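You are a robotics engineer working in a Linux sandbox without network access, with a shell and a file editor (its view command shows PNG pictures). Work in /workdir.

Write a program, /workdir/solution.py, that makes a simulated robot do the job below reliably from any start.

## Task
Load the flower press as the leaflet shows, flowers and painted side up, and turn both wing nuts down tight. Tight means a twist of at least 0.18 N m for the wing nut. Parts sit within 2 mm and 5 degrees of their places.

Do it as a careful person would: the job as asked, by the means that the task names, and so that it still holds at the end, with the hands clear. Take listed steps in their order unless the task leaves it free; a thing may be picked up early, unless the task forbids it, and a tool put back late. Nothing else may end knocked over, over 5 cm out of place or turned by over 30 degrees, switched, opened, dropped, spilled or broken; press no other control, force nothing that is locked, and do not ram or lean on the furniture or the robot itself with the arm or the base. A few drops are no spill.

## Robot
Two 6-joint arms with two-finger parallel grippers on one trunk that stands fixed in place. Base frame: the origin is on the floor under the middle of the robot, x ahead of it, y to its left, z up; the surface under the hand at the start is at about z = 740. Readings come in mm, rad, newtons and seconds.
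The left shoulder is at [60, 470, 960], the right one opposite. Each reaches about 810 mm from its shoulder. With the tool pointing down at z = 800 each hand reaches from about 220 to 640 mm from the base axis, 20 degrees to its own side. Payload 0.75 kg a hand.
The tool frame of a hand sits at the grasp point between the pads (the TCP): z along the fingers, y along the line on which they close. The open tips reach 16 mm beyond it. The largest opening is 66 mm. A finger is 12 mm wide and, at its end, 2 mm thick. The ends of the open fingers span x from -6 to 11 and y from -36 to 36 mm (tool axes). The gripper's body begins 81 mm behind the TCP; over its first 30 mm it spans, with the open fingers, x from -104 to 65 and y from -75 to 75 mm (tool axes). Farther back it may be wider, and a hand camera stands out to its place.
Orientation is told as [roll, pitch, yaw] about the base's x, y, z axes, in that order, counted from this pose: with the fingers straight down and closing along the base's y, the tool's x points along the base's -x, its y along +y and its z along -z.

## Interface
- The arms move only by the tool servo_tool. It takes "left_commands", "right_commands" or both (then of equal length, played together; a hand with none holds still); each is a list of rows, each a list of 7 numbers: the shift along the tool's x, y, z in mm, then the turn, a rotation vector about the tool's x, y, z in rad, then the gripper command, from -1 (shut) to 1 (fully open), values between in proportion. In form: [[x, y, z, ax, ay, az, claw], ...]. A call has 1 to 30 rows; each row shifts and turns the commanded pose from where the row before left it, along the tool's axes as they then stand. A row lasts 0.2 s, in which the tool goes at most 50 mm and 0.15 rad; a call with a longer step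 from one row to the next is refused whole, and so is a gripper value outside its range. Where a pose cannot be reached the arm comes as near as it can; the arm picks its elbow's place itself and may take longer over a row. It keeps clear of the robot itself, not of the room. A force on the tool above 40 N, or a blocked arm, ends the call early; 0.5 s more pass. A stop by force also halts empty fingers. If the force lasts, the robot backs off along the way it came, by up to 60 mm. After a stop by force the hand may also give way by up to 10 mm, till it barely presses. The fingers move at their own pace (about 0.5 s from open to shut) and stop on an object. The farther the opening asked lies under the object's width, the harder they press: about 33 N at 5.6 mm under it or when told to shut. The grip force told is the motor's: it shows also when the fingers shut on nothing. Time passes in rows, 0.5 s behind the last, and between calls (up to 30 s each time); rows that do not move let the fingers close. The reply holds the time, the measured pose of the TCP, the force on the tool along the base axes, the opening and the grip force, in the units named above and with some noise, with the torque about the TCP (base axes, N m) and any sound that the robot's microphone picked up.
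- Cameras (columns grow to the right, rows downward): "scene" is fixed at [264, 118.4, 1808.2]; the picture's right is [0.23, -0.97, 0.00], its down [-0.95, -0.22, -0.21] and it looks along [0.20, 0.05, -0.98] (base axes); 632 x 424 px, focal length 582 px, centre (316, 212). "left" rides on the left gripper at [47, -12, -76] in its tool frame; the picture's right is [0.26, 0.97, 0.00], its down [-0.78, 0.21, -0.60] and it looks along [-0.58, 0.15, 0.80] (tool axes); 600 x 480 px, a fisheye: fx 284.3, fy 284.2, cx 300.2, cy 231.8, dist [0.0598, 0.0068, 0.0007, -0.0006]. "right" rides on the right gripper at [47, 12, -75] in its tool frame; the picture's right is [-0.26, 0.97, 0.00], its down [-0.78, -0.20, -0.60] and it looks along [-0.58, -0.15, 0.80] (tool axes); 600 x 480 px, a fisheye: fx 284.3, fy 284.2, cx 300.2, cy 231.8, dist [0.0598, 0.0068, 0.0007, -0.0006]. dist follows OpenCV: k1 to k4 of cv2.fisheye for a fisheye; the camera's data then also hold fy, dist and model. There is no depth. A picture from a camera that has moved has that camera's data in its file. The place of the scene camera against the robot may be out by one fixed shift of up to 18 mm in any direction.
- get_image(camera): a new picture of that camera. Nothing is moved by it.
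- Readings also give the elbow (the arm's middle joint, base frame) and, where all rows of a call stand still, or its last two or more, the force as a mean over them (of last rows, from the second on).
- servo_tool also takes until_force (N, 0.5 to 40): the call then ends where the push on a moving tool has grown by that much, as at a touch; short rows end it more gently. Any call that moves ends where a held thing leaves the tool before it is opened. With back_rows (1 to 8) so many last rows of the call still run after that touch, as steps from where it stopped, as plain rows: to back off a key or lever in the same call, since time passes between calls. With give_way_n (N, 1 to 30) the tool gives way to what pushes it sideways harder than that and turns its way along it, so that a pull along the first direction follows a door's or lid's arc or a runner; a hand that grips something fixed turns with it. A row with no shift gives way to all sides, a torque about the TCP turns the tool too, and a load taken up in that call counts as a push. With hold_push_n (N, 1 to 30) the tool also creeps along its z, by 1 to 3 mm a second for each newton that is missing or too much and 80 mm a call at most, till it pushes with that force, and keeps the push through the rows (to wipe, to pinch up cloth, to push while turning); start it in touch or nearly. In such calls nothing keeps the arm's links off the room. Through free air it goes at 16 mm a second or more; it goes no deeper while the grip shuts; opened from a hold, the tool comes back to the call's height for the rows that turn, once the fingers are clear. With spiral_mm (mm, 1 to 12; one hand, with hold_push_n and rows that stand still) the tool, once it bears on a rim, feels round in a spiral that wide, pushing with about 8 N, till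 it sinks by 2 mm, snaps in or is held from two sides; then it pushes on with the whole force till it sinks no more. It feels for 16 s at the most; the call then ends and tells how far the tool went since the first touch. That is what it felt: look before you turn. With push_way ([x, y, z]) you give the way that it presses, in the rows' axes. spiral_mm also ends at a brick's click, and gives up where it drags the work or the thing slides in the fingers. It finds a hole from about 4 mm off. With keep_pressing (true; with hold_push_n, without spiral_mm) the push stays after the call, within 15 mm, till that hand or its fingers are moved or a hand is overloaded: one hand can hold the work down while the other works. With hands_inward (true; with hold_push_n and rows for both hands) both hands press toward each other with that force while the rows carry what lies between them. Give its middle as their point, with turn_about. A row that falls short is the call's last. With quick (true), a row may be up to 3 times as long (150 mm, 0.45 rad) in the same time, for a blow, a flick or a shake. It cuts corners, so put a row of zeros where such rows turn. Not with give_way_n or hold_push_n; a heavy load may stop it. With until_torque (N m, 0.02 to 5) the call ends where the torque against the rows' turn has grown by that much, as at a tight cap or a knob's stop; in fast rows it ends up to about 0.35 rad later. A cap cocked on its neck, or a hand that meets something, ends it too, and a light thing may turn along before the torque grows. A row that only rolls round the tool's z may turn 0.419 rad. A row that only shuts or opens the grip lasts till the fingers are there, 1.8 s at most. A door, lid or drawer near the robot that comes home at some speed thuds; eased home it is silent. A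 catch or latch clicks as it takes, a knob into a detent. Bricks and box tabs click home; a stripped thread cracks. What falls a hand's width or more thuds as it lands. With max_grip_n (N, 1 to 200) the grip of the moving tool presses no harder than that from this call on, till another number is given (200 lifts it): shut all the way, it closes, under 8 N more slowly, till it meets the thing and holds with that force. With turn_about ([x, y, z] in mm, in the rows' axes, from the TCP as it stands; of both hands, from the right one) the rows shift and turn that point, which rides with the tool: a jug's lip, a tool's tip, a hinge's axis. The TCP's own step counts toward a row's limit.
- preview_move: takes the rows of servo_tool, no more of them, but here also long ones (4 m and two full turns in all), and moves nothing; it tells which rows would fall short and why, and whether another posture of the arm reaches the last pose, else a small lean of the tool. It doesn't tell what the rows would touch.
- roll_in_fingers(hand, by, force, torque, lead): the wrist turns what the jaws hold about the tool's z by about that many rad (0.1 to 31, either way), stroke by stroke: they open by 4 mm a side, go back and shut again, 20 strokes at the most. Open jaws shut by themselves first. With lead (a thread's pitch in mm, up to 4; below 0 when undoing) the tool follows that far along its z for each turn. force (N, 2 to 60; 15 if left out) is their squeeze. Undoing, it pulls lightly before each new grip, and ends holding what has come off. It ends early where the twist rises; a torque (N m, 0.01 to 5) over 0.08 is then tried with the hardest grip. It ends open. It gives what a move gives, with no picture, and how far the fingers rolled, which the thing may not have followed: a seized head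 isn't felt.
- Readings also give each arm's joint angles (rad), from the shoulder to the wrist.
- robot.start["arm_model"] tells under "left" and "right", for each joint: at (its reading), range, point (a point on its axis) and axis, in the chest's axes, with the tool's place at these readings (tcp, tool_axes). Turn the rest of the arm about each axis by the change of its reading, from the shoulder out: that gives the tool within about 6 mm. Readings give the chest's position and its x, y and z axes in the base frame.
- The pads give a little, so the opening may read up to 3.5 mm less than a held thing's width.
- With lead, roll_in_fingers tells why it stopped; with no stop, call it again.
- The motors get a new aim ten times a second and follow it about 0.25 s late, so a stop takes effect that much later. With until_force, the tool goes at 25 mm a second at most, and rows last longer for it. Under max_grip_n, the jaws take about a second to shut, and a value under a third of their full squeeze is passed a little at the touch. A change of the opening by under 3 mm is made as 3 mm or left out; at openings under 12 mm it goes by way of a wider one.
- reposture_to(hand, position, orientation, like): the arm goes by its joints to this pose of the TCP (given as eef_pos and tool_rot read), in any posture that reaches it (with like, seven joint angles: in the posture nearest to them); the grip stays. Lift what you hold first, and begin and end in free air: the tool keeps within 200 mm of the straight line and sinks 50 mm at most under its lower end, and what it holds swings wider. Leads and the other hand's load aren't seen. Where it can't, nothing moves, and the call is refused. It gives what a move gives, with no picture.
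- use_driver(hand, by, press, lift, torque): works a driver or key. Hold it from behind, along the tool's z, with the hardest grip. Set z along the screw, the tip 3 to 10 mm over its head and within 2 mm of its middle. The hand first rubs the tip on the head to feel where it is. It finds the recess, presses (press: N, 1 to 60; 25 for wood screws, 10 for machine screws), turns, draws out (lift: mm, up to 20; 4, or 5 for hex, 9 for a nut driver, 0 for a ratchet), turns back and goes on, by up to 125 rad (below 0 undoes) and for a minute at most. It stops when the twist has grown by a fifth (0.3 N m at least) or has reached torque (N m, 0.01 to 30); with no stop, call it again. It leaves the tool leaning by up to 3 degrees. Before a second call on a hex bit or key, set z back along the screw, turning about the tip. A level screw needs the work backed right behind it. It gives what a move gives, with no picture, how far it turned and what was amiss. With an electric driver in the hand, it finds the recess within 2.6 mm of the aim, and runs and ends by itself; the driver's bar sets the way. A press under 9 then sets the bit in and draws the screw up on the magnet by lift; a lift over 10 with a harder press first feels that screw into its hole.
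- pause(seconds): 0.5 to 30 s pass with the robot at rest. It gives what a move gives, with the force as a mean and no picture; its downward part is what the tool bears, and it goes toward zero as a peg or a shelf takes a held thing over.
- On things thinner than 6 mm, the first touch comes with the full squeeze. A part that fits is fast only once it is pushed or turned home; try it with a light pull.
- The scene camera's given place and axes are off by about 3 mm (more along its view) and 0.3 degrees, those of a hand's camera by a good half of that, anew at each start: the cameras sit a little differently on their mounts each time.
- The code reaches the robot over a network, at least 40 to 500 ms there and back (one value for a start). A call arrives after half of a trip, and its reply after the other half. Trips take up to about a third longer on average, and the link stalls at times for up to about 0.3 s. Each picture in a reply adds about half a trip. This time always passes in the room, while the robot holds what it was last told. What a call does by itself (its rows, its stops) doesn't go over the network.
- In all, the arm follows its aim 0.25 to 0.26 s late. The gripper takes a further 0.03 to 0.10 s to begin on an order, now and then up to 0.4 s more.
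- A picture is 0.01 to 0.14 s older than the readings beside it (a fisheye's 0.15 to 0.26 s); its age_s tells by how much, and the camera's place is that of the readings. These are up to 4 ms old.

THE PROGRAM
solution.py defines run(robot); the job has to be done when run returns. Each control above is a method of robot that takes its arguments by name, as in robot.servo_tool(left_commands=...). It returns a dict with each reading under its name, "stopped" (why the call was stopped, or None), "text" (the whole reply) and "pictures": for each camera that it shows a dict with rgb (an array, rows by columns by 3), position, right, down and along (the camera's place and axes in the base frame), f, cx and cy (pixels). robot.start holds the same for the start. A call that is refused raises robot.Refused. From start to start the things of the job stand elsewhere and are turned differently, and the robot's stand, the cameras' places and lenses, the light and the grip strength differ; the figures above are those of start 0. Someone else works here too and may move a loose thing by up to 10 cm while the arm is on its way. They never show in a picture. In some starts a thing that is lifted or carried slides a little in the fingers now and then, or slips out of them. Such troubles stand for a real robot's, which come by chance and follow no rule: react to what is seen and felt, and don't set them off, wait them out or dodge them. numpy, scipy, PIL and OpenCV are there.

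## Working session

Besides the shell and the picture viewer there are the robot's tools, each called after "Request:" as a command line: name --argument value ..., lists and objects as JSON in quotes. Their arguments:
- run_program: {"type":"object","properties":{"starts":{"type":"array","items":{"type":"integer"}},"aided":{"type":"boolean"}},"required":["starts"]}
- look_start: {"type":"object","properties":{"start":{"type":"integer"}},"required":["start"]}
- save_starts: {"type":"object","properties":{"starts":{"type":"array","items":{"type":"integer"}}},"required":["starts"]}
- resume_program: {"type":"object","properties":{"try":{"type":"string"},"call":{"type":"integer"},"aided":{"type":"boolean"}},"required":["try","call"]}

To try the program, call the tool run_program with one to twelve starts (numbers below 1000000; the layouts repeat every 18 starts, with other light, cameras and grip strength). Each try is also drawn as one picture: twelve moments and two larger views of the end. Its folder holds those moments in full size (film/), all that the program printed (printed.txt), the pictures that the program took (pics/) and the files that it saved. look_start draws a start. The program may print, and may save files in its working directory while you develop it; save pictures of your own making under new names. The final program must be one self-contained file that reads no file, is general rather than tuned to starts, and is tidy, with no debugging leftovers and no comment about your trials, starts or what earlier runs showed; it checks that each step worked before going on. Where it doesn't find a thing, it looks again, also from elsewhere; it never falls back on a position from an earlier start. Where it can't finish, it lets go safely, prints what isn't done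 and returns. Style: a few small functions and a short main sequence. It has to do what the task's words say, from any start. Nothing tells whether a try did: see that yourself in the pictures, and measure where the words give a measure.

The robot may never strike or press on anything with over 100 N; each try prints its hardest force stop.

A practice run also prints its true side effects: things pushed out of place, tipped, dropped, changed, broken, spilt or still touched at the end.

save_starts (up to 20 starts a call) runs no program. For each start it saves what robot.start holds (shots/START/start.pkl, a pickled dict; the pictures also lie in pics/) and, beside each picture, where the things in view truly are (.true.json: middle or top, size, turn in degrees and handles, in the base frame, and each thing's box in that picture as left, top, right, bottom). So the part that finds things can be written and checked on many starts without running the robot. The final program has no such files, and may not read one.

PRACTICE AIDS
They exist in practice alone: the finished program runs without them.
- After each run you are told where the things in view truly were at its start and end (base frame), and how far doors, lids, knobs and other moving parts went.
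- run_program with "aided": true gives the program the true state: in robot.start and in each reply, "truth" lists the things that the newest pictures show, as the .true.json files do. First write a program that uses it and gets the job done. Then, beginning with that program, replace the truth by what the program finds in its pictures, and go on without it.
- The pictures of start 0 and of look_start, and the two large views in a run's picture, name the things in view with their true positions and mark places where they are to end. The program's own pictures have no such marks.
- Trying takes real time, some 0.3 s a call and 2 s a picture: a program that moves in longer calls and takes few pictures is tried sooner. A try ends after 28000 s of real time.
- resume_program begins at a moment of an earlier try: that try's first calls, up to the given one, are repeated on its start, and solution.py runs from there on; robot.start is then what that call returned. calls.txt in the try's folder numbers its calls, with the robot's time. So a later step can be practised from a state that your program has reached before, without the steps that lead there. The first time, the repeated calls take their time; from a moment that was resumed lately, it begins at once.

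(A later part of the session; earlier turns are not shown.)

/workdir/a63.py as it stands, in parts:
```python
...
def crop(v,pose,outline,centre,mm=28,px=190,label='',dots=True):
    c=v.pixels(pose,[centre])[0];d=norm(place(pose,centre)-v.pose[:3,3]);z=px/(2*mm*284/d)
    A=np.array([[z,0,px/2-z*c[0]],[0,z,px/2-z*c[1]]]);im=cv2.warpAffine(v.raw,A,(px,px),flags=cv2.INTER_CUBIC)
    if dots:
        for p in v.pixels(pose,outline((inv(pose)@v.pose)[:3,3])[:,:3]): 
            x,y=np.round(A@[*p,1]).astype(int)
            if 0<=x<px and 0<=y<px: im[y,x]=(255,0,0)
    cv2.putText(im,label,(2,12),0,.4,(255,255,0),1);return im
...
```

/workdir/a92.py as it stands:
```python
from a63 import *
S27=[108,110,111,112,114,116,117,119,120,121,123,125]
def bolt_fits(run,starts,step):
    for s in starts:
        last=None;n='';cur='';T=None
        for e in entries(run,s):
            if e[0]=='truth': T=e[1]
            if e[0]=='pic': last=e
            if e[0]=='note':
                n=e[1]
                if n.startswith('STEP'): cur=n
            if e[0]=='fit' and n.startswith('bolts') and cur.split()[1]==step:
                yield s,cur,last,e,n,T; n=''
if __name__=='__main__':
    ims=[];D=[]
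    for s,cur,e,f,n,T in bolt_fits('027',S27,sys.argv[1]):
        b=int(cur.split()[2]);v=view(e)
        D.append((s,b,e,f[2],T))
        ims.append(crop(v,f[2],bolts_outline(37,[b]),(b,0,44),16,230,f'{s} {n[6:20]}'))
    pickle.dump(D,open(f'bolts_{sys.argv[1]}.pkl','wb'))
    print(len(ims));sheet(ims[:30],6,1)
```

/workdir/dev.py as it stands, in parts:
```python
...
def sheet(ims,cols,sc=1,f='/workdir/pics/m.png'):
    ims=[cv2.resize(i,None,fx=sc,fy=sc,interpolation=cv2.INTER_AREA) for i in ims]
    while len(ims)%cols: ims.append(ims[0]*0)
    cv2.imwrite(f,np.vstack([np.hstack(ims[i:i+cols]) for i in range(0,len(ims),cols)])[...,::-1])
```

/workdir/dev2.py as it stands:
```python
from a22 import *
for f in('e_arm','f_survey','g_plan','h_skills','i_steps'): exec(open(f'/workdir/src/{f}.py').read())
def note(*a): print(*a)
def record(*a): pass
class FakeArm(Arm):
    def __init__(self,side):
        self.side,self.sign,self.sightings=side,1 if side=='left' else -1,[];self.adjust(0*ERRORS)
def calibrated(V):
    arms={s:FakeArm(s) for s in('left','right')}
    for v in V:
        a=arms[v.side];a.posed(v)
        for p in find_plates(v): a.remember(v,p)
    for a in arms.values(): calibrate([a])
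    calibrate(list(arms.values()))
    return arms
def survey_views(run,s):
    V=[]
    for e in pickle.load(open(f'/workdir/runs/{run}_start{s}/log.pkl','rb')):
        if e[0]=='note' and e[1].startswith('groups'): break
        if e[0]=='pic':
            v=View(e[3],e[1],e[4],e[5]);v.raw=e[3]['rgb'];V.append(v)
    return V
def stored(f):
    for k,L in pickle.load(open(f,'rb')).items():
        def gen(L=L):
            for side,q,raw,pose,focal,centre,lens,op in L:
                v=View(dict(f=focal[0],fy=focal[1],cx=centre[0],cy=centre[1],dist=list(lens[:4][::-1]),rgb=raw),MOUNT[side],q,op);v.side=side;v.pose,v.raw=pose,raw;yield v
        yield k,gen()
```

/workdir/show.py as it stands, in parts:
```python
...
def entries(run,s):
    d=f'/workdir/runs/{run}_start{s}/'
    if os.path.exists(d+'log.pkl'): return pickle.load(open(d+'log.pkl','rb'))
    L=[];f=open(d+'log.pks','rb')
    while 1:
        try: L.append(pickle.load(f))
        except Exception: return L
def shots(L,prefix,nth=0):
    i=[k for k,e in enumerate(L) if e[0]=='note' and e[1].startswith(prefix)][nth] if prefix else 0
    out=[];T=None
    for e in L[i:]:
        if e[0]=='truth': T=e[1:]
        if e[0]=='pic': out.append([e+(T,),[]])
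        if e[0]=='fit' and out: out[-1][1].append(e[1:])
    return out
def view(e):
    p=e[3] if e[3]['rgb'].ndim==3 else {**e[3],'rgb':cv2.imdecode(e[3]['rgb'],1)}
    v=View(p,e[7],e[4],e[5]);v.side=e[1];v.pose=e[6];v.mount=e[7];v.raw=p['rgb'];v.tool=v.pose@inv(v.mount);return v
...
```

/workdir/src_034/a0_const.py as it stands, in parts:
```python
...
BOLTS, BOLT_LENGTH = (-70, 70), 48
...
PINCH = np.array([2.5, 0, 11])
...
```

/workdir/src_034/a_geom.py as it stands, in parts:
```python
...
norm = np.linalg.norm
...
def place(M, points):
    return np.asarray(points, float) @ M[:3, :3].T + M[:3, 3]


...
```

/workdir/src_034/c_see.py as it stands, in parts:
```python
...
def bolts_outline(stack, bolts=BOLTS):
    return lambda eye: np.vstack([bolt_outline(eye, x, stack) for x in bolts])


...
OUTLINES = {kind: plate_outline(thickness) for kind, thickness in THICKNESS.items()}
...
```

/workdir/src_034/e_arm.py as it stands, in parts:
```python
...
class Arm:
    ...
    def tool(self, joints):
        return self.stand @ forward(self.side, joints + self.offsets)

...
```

```bash
cd /workdir && cat a63.py | head -70; cat ed.py; cat show.py | head -40
```

```text
from show import *
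def fits(run,starts,prefix):
    """(start, view, pose, note, truth) of the fits whose note begins so"""
    for s in starts:
        last=None;n=None
        for e in entries(run,s):
            if e[0]=='truth': T=e[1]
            if e[0]=='pic': last=e
            if e[0]=='note': n=e[1]
            if e[0]=='fit' and n.startswith(prefix): yield s,last,e,n,T
def crop(v,pose,outline,centre,mm=28,px=190,label='',dots=True):
    c=v.pixels(pose,[centre])[0];d=norm(place(pose,centre)-v.pose[:3,3]);z=px/(2*mm*284/d)
    A=np.array([[z,0,px/2-z*c[0]],[0,z,px/2-z*c[1]]]);im=cv2.warpAffine(v.raw,A,(px,px),flags=cv2.INTER_CUBIC)
    if dots:
        for p in v.pixels(pose,outline((inv(pose)@v.pose)[:3,3])[:,:3]): 
            x,y=np.round(A@[*p,1]).astype(int)
            if 0<=x<px and 0<=y<px: im[y,x]=(255,0,0)
    cv2.putText(im,label,(2,12),0,.4,(255,255,0),1);return im
ALL=[0,1,2,4,5,6,7,10,14]
if __name__=='__main__':
    import re
    ims=[]
    for s,e,f,n,T in fits('026',ALL,sys.argv[1]):
        m=float(re.search(r'\] (\d\.\d+)',n).group(1))
        if eval(sys.argv[2]): ims.append(crop(view(e),f[2],OUTLINES[f[1]],(0,0,9 if f[1]=='nut' else 0),28 if f[1]=='nut' else 16,200,f'{s} {m}'))
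    print(len(ims));sheet(ims[:42],7,1)
def sub(f,a,b,n=1):
    s=open(f).read(); assert a in s,(f,a); open(f,'w').write(s.replace(a,b) if n==0 else s.replace(a,b,n))
def between(f,a,b,new):
    s=open(f).read();i=s.index(a);j=s.index(b,i) if b else len(s);open(f,'w').write(s[:i]+new+s[j:])
K,C,D,E,F,G,H,I,J=[f'/workdir/src/{x}.py' for x in('a0_const','c_see','d_find','e_arm','f_survey','g_plan','h_skills','i_steps','j_main')]
"""show.py RUN START 'note prefix' nth count [crop x0 y0 x1 y1 scale cols]: pictures (with the fits made on them) after the nth such note"""
from dev2 import *
import os
def entries(run,s):
    d=f'/workdir/runs/{run}_start{s}/'
    if os.path.exists(d+'log.pkl'): return pickle.load(open(d+'log.pkl','rb'))
    L=[];f=open(d+'log.pks','rb')
    while 1:
        try: L.append(pickle.load(f))
        except Exception: return L
def shots(L,prefix,nth=0):
    i=[k for k,e in enumerate(L) if e[0]=='note' and e[1].startswith(prefix)][nth] if prefix else 0
    out=[];T=None
    for e in L[i:]:
        if e[0]=='truth': T=e[1:]
        if e[0]=='pic': out.append([e+(T,),[]])
        if e[0]=='fit' and out: out[-1][1].append(e[1:])
    return out
def view(e):
    p=e[3] if e[3]['rgb'].ndim==3 else {**e[3],'rgb':cv2.imdecode(e[3]['rgb'],1)}
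    v=View(p,e[7],e[4],e[5]);v.side=e[1];v.pose=e[6];v.mount=e[7];v.raw=p['rgb'];v.tool=v.pose@inv(v.mount);return v
def outline_of(k): return OUTLINES[k] if isinstance(k,str) else press_outline(k)
if __name__=='__main__':
    a=sys.argv;S=shots(entries(a[1],a[2]),a[3],int(a[4]))
    idx=eval(a[5]);idx=range(idx) if isinstance(idx,int) else idx
    x0,y0,x1,y1,sc,cols=[float(x) for x in a[6:]] or (0,0,600,480,.7,3)
    ims=[]
    for k in idx:
        e,F=S[k];im=draw(view(e),[('',p,outline_of(kk)) for kk,p in F],max(sc,1));z=max(sc,1)
        im=im[int(y0*z):int(y1*z),int(x0*z):int(x1*z)].copy();cv2.putText(im,str(k),(3,16),0,.6,(255,255,0),2);ims.append(im)
    sheet(ims,int(cols),min(sc,1))
```

```bash
cd /workdir && sed -n 162,362p runs/034_start165/notes.txt | cut -c1-230 | grep -vE "^small .* \[\] None" | awk 'NR<=45 || NR>=75' | head -150
```

```text
STEP add_washer -70 t 1120.8 call 553
plan ('right', 'washer', array([343., -28., 755.]), 0.0, np.float64(3.1), array([253., -73., 798.]))
refit washer [ 0.01 -0.79 -0.06 -0.61 -4.95 -0.01] 0.84
refit washer [-0.98 -0.15 -0.02  0.48 -0.12  0.05] 0.84
at grasp [-1.69  0.32 -1.24 -3.82 -5.28  1.31]
in hand washer [-0.04  0.78  0.04 -0.33 -5.82 -0.02] 0.75 16.9 [ 4.21  0.41 12.26]
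press [-0.01 -0.68 -0.13  0.45 -0.16  2.96] 0.63
bolts [ 1.3  -0.88  0.03  0.11 -0.15  0.16] 0.72
in hand washer [-0.4   0.    0.15 -0.02 59.01  0.21] 0.7 16.9 [ 3.88  0.41 12.31]
lined up 0 [-0.16 -0.23] [4.37]
in hand washer [-0.09 -0.05  0.01 -0.54 14.01  0.08] 0.66 16.9 [ 3.81  0.37 12.3 ]
SUNK washer [-0.11] 0.015 [2.4, 5.1, 5.3]
in hand washer [  -0.11   -0.27   -0.31    1.37 -155.6    -0.44] 0.57 16.9 [ 3.49  0.09 12.18]
SUNK washer [2.98] 0.026 [-0.6, -2.3, 4.9]
in hand washer [ 0.01  0.24  0.02  5.18 23.52  0.47] 0.64 16.9 [ 3.53  0.33 12.18]
SUNK washer [3.5] 0.036 [1.9, 5.6, 5.3]
press [-1.3   0.97 -0.09  0.51 -0.19 -0.91] 0.75
seated [-1.33 -1.93  0.14] 0.65 1.0 0.03
press [-0.25  0.01 -0.14  0.53 -0.5   0.76] 0.76
seated [-1.79 -2.   -0.03] 0.56 1.0 0.07
press [ 0.84 -0.13 -0.14  0.97 -0.55  1.89] 0.77
seated [ 4.49 -4.39  0.2 ] 0.48 0.29 0.33
TROUBLE the washer does not lie around its bolt
press [ 0.65 -1.07 -0.35  0.58  2.24  5.11] 0.76
nut [-3.6 -1.3 -0.3] -2.04 0.29
seated [ 3.55 -4.21  0.08] 0.38 0.33 0.21
press [-0.92  0.95  0.19  0.49  2.86 -1.75] 0.62
nut [-4.8 -4.8  5.9] -3.04 0.3
seated [ 8.67 -0.97 -0.03] 0.38 0.12 0.29
small [406.5  -23.76 750.  ] [0.85, 0.75, 0.61] ('washer', array([404.41, -21.03, 755.65]), np.float64(1.0))
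small [ 341.32 -164.51  750.  ] [0.67] ('nut', array([ 340.91, -164.21,  739.96]), np.float64(1.0))
small [384.62 177.75 750.  ] [0.71, 0.43, 0.27] ('nut', array([384.76, 177.7 , 739.94]), np.float64(1.0))
groups {'washer': 1} [('base', 0.85, 255.0, -4.0, 754.0), ('washer', 0.85, 404.0, -21.0, 756.0), ('nut', 0.67, 341.0, -164.0, 740.0), ('nut', 0.71, 385.0, 178.0, 740.0)]
press [-1.16  0.06 -0.54  0.61  3.28 -0.89] 0.77
nut [-2.4 -3.  -0.3] -2.11 0.28
seated [ 7.32 -4.89 -0.07] 0.35 0.25 0.33
press [-0.97 -0.12  0.28  1.37  2.77 -0.45] 0.65
nut [-4.7 -2.3  5.8] 3.0 0.32
seated [ 1.56 -8.16 -0.05] 0.35 0.17 0.29
groups {'washer': 1} [('washer', 0.85, 404.0, -21.0, 756.0), ('nut', 0.67, 341.0, -164.0, 740.0), ('nut', 0.71, 385.0, 178.0, 740.0), ('base', 0.87, 255.0, -4.0, 754.0)]
press [-0.09 -0.11 -0.63  0.08  3.83  0.38] 0.74
nut [-3.6 -0.6 -0.1] -2.03 0.3
seated [ 3.74 -3.15  0.04] 0.4 0.38 0.16
press [-0.7   0.81  0.13  1.11  1.38  2.9 ] 0.67
nut [-4.8 -5.   6. ] -3.06 0.27
STEP add_washer 70 t 2257.4 call 1054
plan ('right', 'washer', array([243., -83., 793.]), 0.0, np.float64(-3.8), array([257.,  65., 798.]))
refit washer [ 0.01 -0.05 -0.04  0.8   3.7   0.02] 0.76
refit washer [ 0.24 -0.28  0.05  1.01  0.96 -0.06] 0.76
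at grasp [-1.18 -0.74  0.13  0.59 -3.53  3.54]
width 0.0
TROUBLE the fingers missed the washer
press [ 1.3  -0.93  0.23  0.52 -3.28 -1.91] 0.7
nut [-5.4  4.3  3. ] 2.14 0.28
seated [0.64 0.35 0.03] 0.73 1.0 0.05
press [-0.93  0.56  0.39 -0.29  1.92 -0.86] 0.85
nut [-4.2  2.   0.1] 2.79 0.26
seated [ 5.62 -1.52 -0.22] 0.27 0.29 0.31
small [ 340.64 -164.35  750.  ] [0.66, 0.3, 0.29] ('nut', array([ 341.19, -163.79,  740.01]), np.float64(1.0))
small [385.28 177.67 750.  ] [0.66, 0.42, 0.35] ('nut', array([384.8 , 178.78, 740.01]), np.float64(1.0))
small [243.43 -83.08 801.  ] [0.81, 0.77, 0.76] ('washer', array([237.23, -74.54, 792.78]), np.float64(1.0))
groups {} [('base', 0.85, 255.0, -4.0, 754.0), ('nut', 0.66, 341.0, -164.0, 740.0), ('nut', 0.66, 385.0, 179.0, 740.0), ('washer', 0.81, 237.0, -75.0, 793.0)]
STEP add_washer 70 t 2449.8 call 1131
plan ('right', 'washer', array([237., -75., 793.]), 0.0, np.float64(-3.3), array([256.,  66., 798.]))
refit washer [-0.41  0.13 -0.1  -1.76 -4.32 -0.01] 0.81
refit washer [ 0.17  0.76 -0.03 -0.11 -3.81  0.16] 0.75
at grasp [ 0.47  1.24  1.81  0.63  3.16 -3.37]
in hand washer [-0.45  1.89  0.01 -0.67 -1.04 -0.  ] 0.72 16.6 [ 1.54  0.67 13.92]
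press [ 1.76 -0.27 -0.01 -0.5   0.8   7.36] 0.54
bolts [ 0.07  0.61  0.01  0.14 -0.08 -0.2 ] 0.66
in hand washer [-0.52 -0.01  0.16  1.1  36.9  -0.06] 0.7 16.6 [ 1.13  0.65 14.12]
lined up 7 [-0.31  0.27] [5.02]
in hand washer [   0.91   -0.02    0.06    3.84 -138.52    0.13] 0.55 16.6 [ 1.62  0.62 13.96]
SUNK washer [0.68] 0.015 [7.6, 19.4, 7.3]
in hand washer [ -0.8   -0.44   0.17  -2.46 105.43   0.24] 0.64 16.6 [ 1.13  0.18 14.21]
SUNK washer [2.66] 0.026 [4.8, 14.7, 9.5]
in hand washer [-0.09  0.07 -0.01  1.77 25.62  0.01] 0.61 16.6 [ 1.12  0.25 14.23]
SUNK washer [2.69] 0.036 [0.8, -1.3, 10.8]
TROUBLE the washer did not go onto the press
in hand washer [ -0.3    0.45  -0.02   5.07 -29.91  -0.14] 0.57 16.6 [ 0.72  0.68 14.17]
set down [-1.94  0.26  0.09 -2.19  1.13 -0.45]
press [-0.49  0.62 -0.09  0.09 -1.24  8.14] 0.68
nut [-1.9  0.5 -0.3] -2.65 0.27
seated [ 0.33 -0.02 -0.34] 0.67 1.0 0.08
press [-1.53 -0.49  0.27 -0.3   2.61 -6.88] 0.71
nut [-5.2 -3.6  3.1] -2.81 0.31
seated [ 6.68 -2.47  0.03] 0.31 0.17 0.31
small [ 341.19 -163.83  750.  ] [0.73] ('nut', array([ 341.35, -163.56,  740.15]), np.float64(1.0))
small [384.8  178.74 750.  ] [0.7, 0.33, 0.22] ('nut', array([384.74, 177.79, 739.98]), np.float64(1.0))
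small [237.47 -75.43 801.  ] [0.84, 0.82, 0.81] ('washer', array([238.58, -75.81, 793.14]), np.float64(1.0))
groups {} [('base', 0.78, 255.0, -4.0, 754.0), ('nut', 0.73, 341.0, -164.0, 740.0), ('nut', 0.7, 385.0, 178.0, 740.0), ('washer', 0.84, 239.0, -76.0, 793.0)]
STEP add_washer 70 t 2692.3 call 1239
plan ('right', 'washer', array([239., -76., 793.]), 0.0, np.float64(-3.8), array([256.,  66., 798.]))
refit washer [-0.14  0.42  0.06 -2.81 -1.92  0.02] 0.87
refit washer [ 0.32  0.16  0.08 -4.68 -2.13 -0.08] 0.78
stopped right stopped in row 4 (right hand): the force on the tool passed its limit at 40 N (the readings are from after the stop); the commanded pose is now the measured one []
TROUBLE the hand was stopped on its way to the washer
press [ 1.62 -1.42  0.16 -0.44 -0.13  1.71] 0.81
nut [-2.   5.2 -0.3] 2.52 0.31
seated [-0.23  0.2  -0.35] 0.71 1.0 0.05
press [-0.39  0.43  0.01  0.01  1.04  0.58] 0.69
nut [0.3 4.8 6.2] 2.88 0.23
seated [ 7.32  2.81 -0.08] 0.25 0.17 0.34
small [ 341.34 -163.56  750.  ] [0.75, 0.31, 0.24] ('nut', array([ 340.77, -164.96,  740.06]), np.float64(1.0))
small [384.73 177.8  750.  ] [0.72, 0.25] ('nut', array([384.77, 178.1 , 740.14]), np.float64(1.0))
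small [238.02 -75.63 801.  ] [0.87, 0.87, 0.84] ('washer', array([239.38, -75.72, 792.86]), np.float64(1.0))
groups {} [('base', 0.83, 255.0, -2.0, 754.0), ('nut', 0.75, 341.0, -165.0, 740.0), ('nut', 0.72, 385.0, 178.0, 740.0), ('washer', 0.87, 239.0, -76.0, 793.0)]
STEP add_washer 70 t 2884.6 call 1316
plan ('left', 'washer', array([239., -76., 793.]), 0.9444444444444444, np.float64(-2.9), array([256.,  68., 798.]))
refit washer [-2.61  0.86 -0.06 -1.74 -2.85 -0.  ] 0.81
refit washer [-0.43  0.28  0.02 -3.97 -1.59 -0.27] 0.62
at grasp [-0.09  1.03 -0.77 -0.01 -1.45 -0.87]
width 1.4
TROUBLE the fingers missed the washer
press [-2.06  0.12 -0.49  1.13  2.81  2.81] 0.76
nut [ 0.4  2.2 -0.1] 2.69 0.29
seated [ 0.63 -0.59 -0.2 ] 0.83 1.0 0.07
press [-0.24 -0.11 -0.01  0.15  2.35 -7.37] 0.7
nut [-4.8 -1.4  6. ] -2.75 0.3
seated [7.5  0.16 0.07] 0.23 0.17 0.32
small [ 340.75 -164.99  750.  ] [0.69, 0.19] ('nut', array([ 339.99, -164.66,  740.03]), np.float64(1.0))
small [384.76 178.13 750.  ] [0.63, 0.31, 0.18] ('nut', array([384.93, 178.49, 740.09]), np.float64(1.0))
stopped right None ["right hand out of reach, approached as far as the arm can: row 7 (row 7: the arm would meet the robot's body; short by 1.0 mm and 0.087 rad)"]
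small [ 217.78 -108.87  750.  ] [0.6] ('washer', array([243.11, -77.1 , 752.06]), np.float64(0.55))
groups {} [('base', 0.84, 248.0, 0.0, 754.0), ('nut', 0.69, 340.0, -165.0, 740.0), ('nut', 0.63, 385.0, 178.0, 740.0), ('washer', 0.6, 243.0, -77.0, 752.0)]
STEP add_washer 70 t 3101.3 call 1406
plan None
TROUBLE found no way to take a washer
press [-0.06 -0.05 -0.59 -0.14  2.88 -0.87] 0.81
nut [5.  0.5 3.1] 2.9 0.25
```

```bash
cd /workdir && cat > a140.py <<'EOF'
from a92 import *
import sys
run,s,prefix,nth,k0,k1=sys.argv[1],int(sys.argv[2]),sys.argv[3],*map(int,sys.argv[4:7])
mm=float(sys.argv[7]) if len(sys.argv)>7 else 25
S=shots(entries(run,s),prefix,nth)
ims=[]
for k in range(k0,k1):
    e,F=S[k];v=view(e);T=e[-1]
    W=[(t['name'][:6],t['centre']) for t in (T[0] or []) if t['name'] in('washer','wing nut') and (t['centre'][2]>775 or 'washer' in t['name'])] if T else []
    print(k,e[1],'w',e[5],T and T[1],W,[(t['centre'],t['yaw']) for t in (T[0] or []) if 'base' in t['name']] if T else '')
    if F:
        kind,p=F[-1]
        if isinstance(kind,str): ims.append(crop(v,p,OUTLINES[kind],(0,0,0),mm,300,f'{k} {kind}'))
        else:
            b=min(BOLTS,key=lambda b:norm(place(p,(b,0,48))-v.tool[:3,3]))
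            ims.append(crop(v,p,bolts_outline(kind,[b]),(b,0,44),mm,300,f'{k} bolt'))
    else: ims.append(crop(v,v.tool,None,PINCH,mm,300,f'{k}',False))
sheet(ims,5,1)
EOF
python a140.py 034 163 "STEP add_washer -70" 1 0 10
```

```text
0 left w 29.6 720 [('washer', [390.0, 104.0, 755.0]), ('washer', [386.0, 10.0, 755.0])] [([280.0, 1.0, 771.0], -91.0)]
1 left w 29.6 722 [('washer', [390.0, 104.0, 755.0]), ('washer', [386.0, 10.0, 755.0])] [([280.0, 1.0, 771.0], -91.0)]
2 left w 16.0 730 [('washer', [390.0, 104.0, 755.0]), ('washer', [385.0, 13.0, 784.0])] [([280.0, 1.0, 771.0], -91.0)]
3 left w 16.0 733 [('washer', [390.0, 104.0, 755.0]), ('washer', [279.0, -70.0, 851.0])] [([280.0, 1.0, 771.0], -91.0)]
4 left w 16.0 736 [('washer', [390.0, 104.0, 755.0]), ('washer', [278.0, -69.0, 810.0])] [([280.0, 1.0, 771.0], -91.0)]
5 left w 16.0 742 [('washer', [390.0, 104.0, 755.0]), ('washer', [279.0, -73.0, 803.0])] [([280.0, 1.0, 771.0], -91.0)]
6 left w 4.6 744 [('washer', [390.0, 104.0, 755.0]), ('washer', [270.0, -78.0, 799.0])] [([279.0, 0.0, 771.0], -90.0)]
7 left w 10.3 749 [('washer', [390.0, 104.0, 755.0]), ('washer', [270.0, -78.0, 799.0])] [([279.0, 0.0, 771.0], -90.0)]
8 left w 10.3 751 [('washer', [390.0, 104.0, 755.0]), ('washer', [270.0, -78.0, 799.0])] [([279.0, 0.0, 771.0], -90.0)]
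9 left w 10.3 753 [('washer', [390.0, 104.0, 755.0]), ('washer', [270.0, -78.0, 799.0])] [([279.0, 0.0, 771.0], -90.0)]
```

View /workdir/out.png

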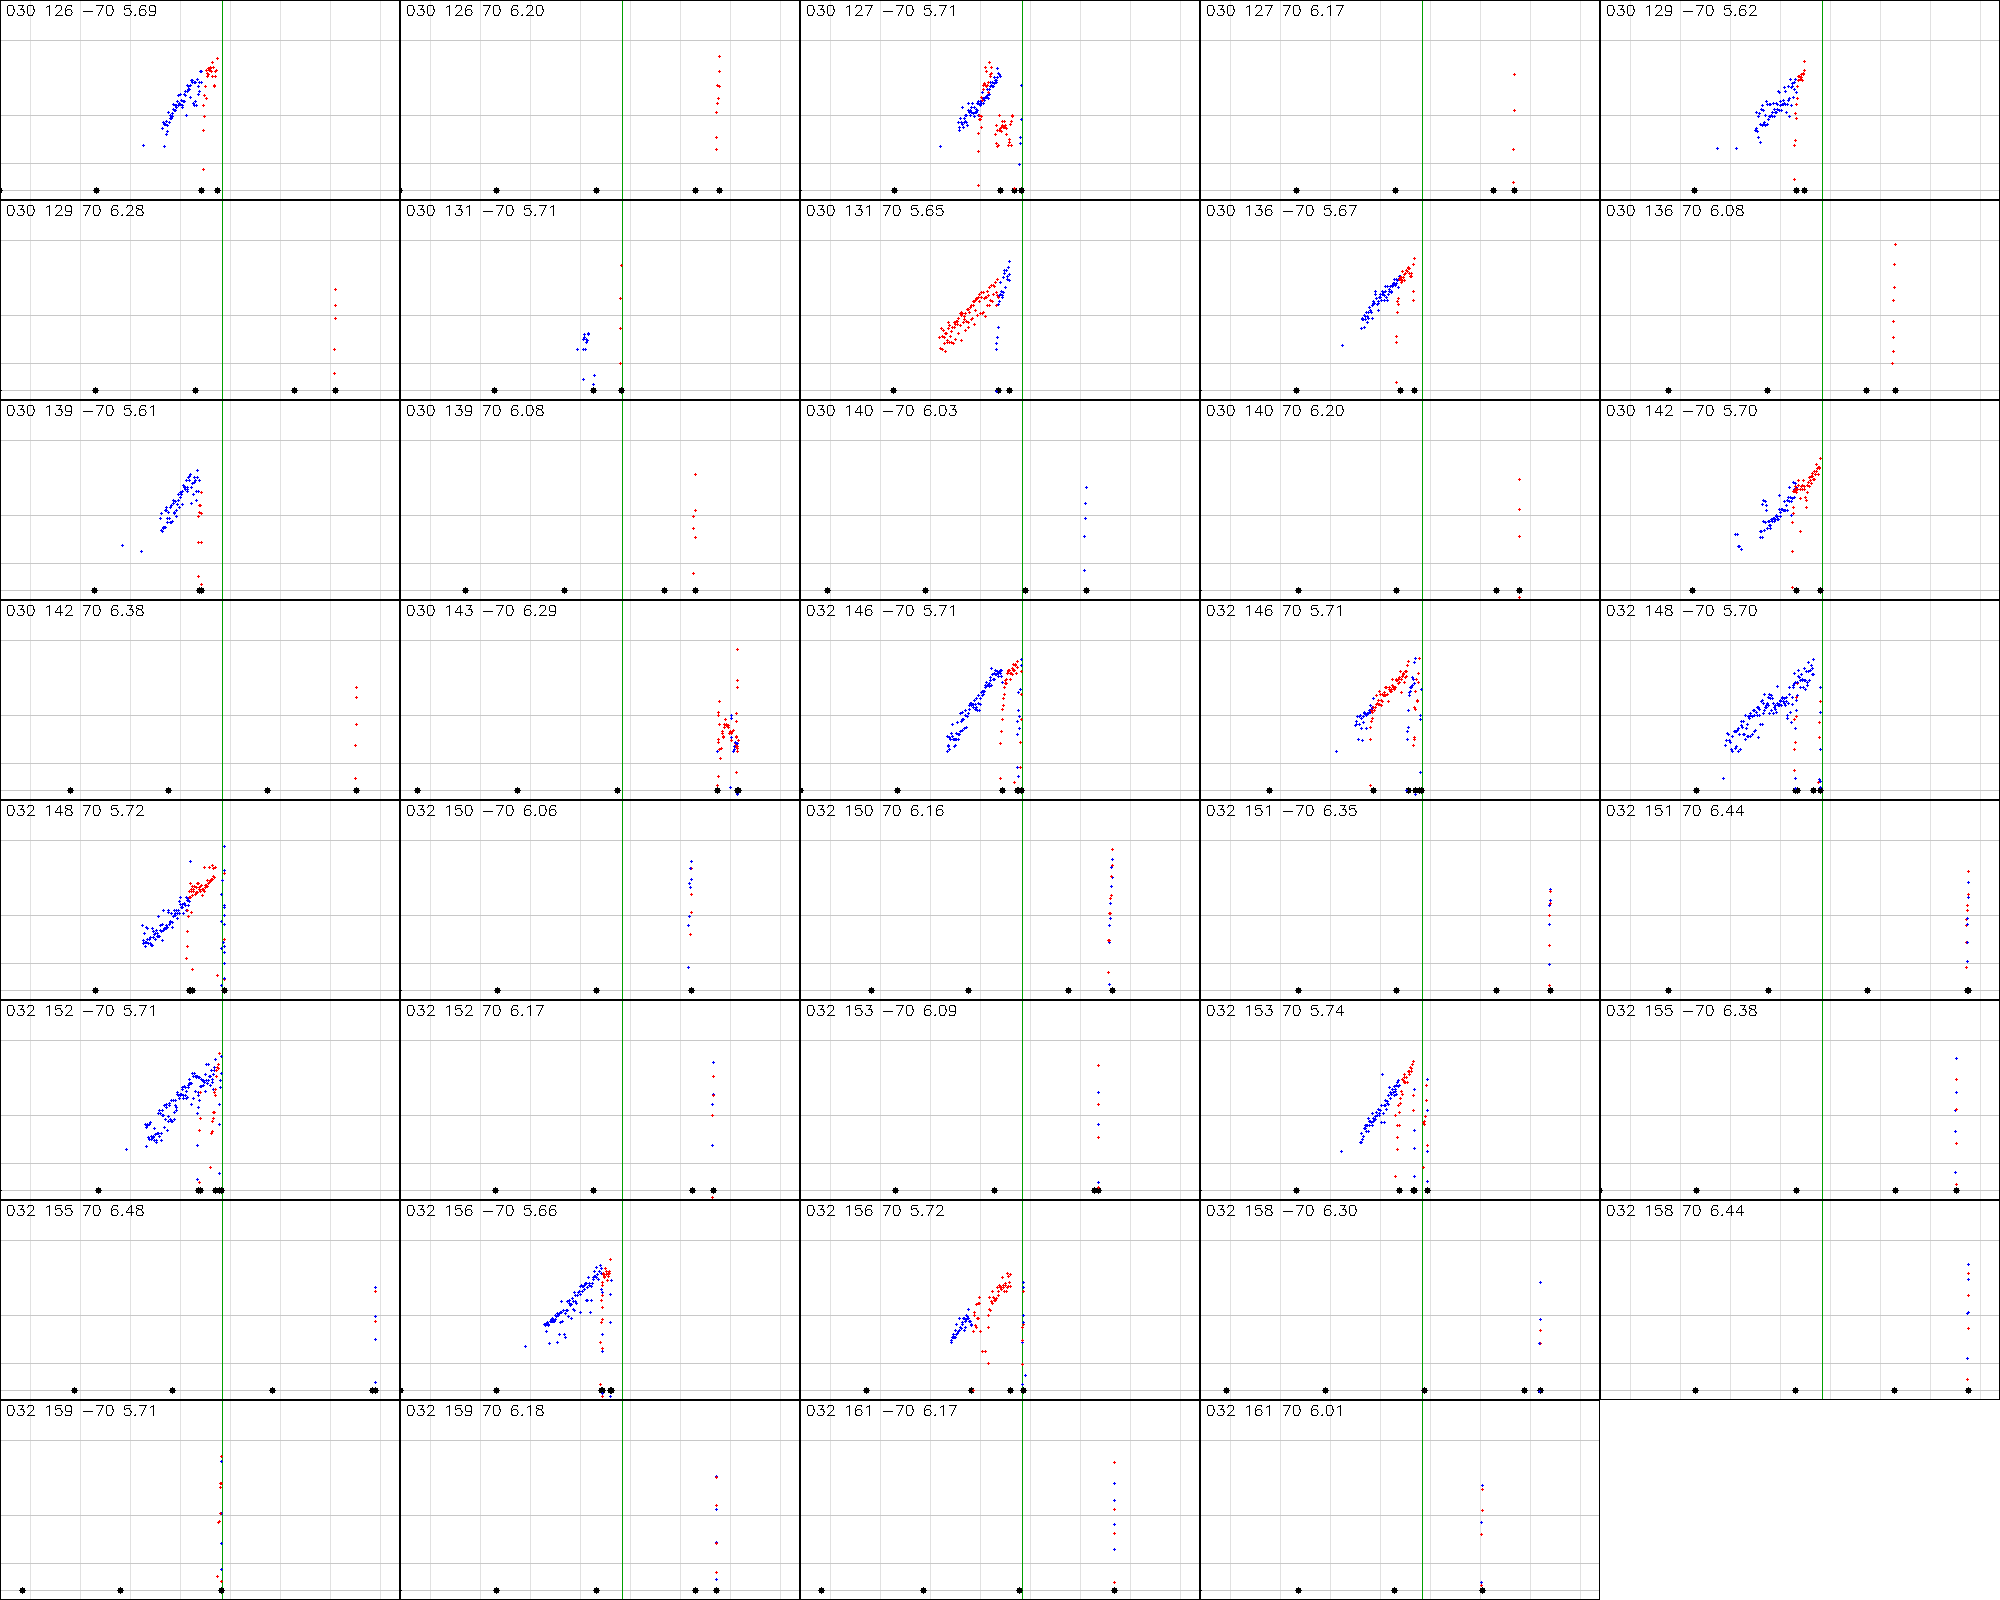

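```bash
cd /workdir && grep -n -A8 "^def sheet" dev*.py | head -30; ls -lt *.png /tmp/*.png 2>/dev/null | head
```

```text
dev.py:19:def sheet(ims,cols,sc=1,f='/workdir/pics/m.png'):
dev.py-20-    ims=[cv2.resize(i,None,fx=sc,fy=sc,interpolation=cv2.INTER_AREA) for i in ims]
dev.py-21-    while len(ims)%cols: ims.append(ims[0]*0)
dev.py-22-    cv2.imwrite(f,np.vstack([np.hstack(ims[i:i+cols]) for i in range(0,len(ims),cols)])[...,::-1])
-rw-r--r-- 1 agent agent 325374 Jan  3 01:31 out.png
```

View /workdir/pics/m.png

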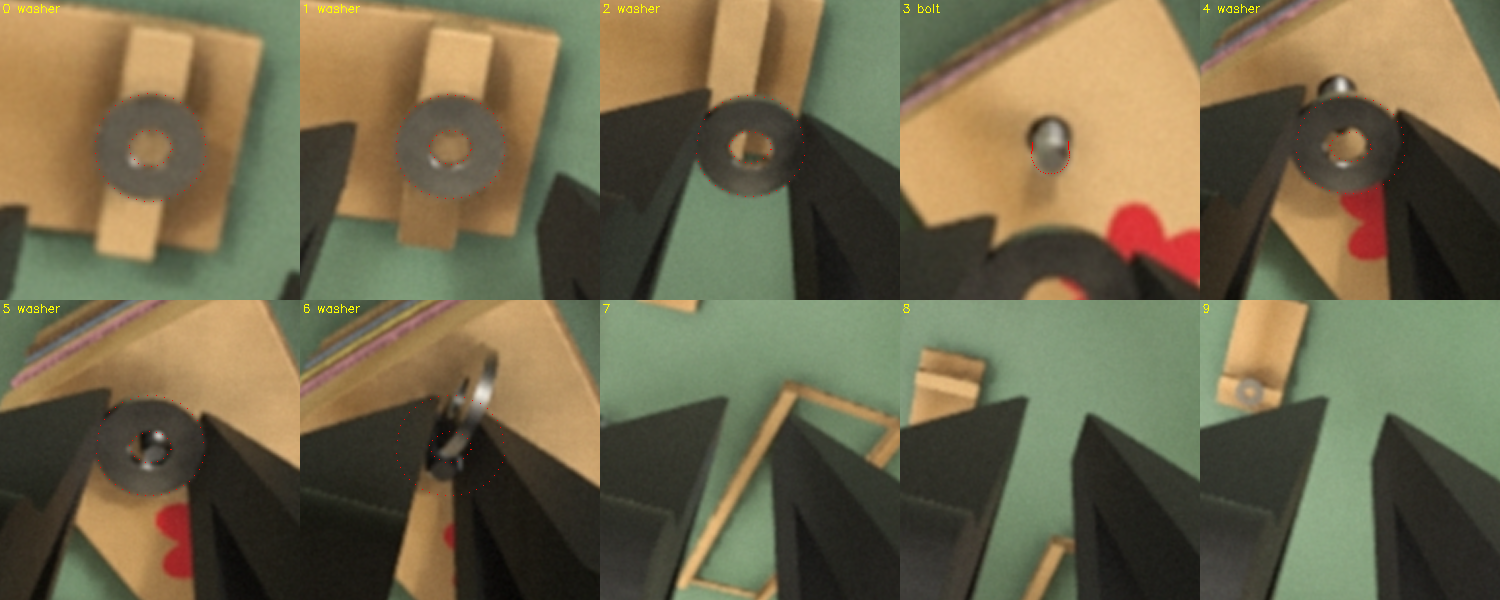

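```bash
cd /workdir && python a140.py 034 165 "STEP add_washer -70" 0 2 12 20
```

```text
2 right w 16.9 567 [('washer', [338.0, -29.0, 785.0]), ('washer', [400.0, -24.0, 755.0])] [([253.0, -5.0, 771.0], -91.0)]
3 right w 16.9 570 [('washer', [248.0, -73.0, 847.0]), ('washer', [400.0, -24.0, 755.0])] [([253.0, -5.0, 771.0], -91.0)]
4 right w 16.9 573 [('washer', [250.0, -76.0, 815.0]), ('washer', [400.0, -24.0, 755.0])] [([253.0, -5.0, 771.0], -91.0)]
5 right w 16.9 577 [('washer', [250.0, -73.0, 803.0]), ('washer', [400.0, -24.0, 755.0])] [([253.0, -5.0, 771.0], -91.0)]
6 right w 16.9 579 [('washer', [250.0, -73.0, 801.0]), ('washer', [400.0, -24.0, 755.0])] [([253.0, -5.0, 771.0], -91.0)]
7 right w 16.9 581 [('washer', [250.0, -73.0, 800.0]), ('washer', [400.0, -24.0, 755.0])] [([253.0, -5.0, 771.0], -91.0)]
8 right w 29.9 585 [('washer', [250.0, -73.0, 800.0]), ('washer', [400.0, -24.0, 755.0])] [([253.0, -5.0, 771.0], -91.0)]
9 right w 30.6 591 [('washer', [250.0, -74.0, 800.0]), ('washer', [400.0, -24.0, 755.0])] [([253.0, -4.0, 771.0], -91.0)]
10 right w 29.5 597 [('washer', [249.0, -77.0, 799.0]), ('washer', [400.0, -24.0, 755.0])] [([253.0, -4.0, 771.0], -91.0)]
11 left w 10.1 608 [('washer', [249.0, -77.0, 799.0]), ('washer', [400.0, -24.0, 755.0])] [([253.0, -4.0, 771.0], -91.0)]
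```

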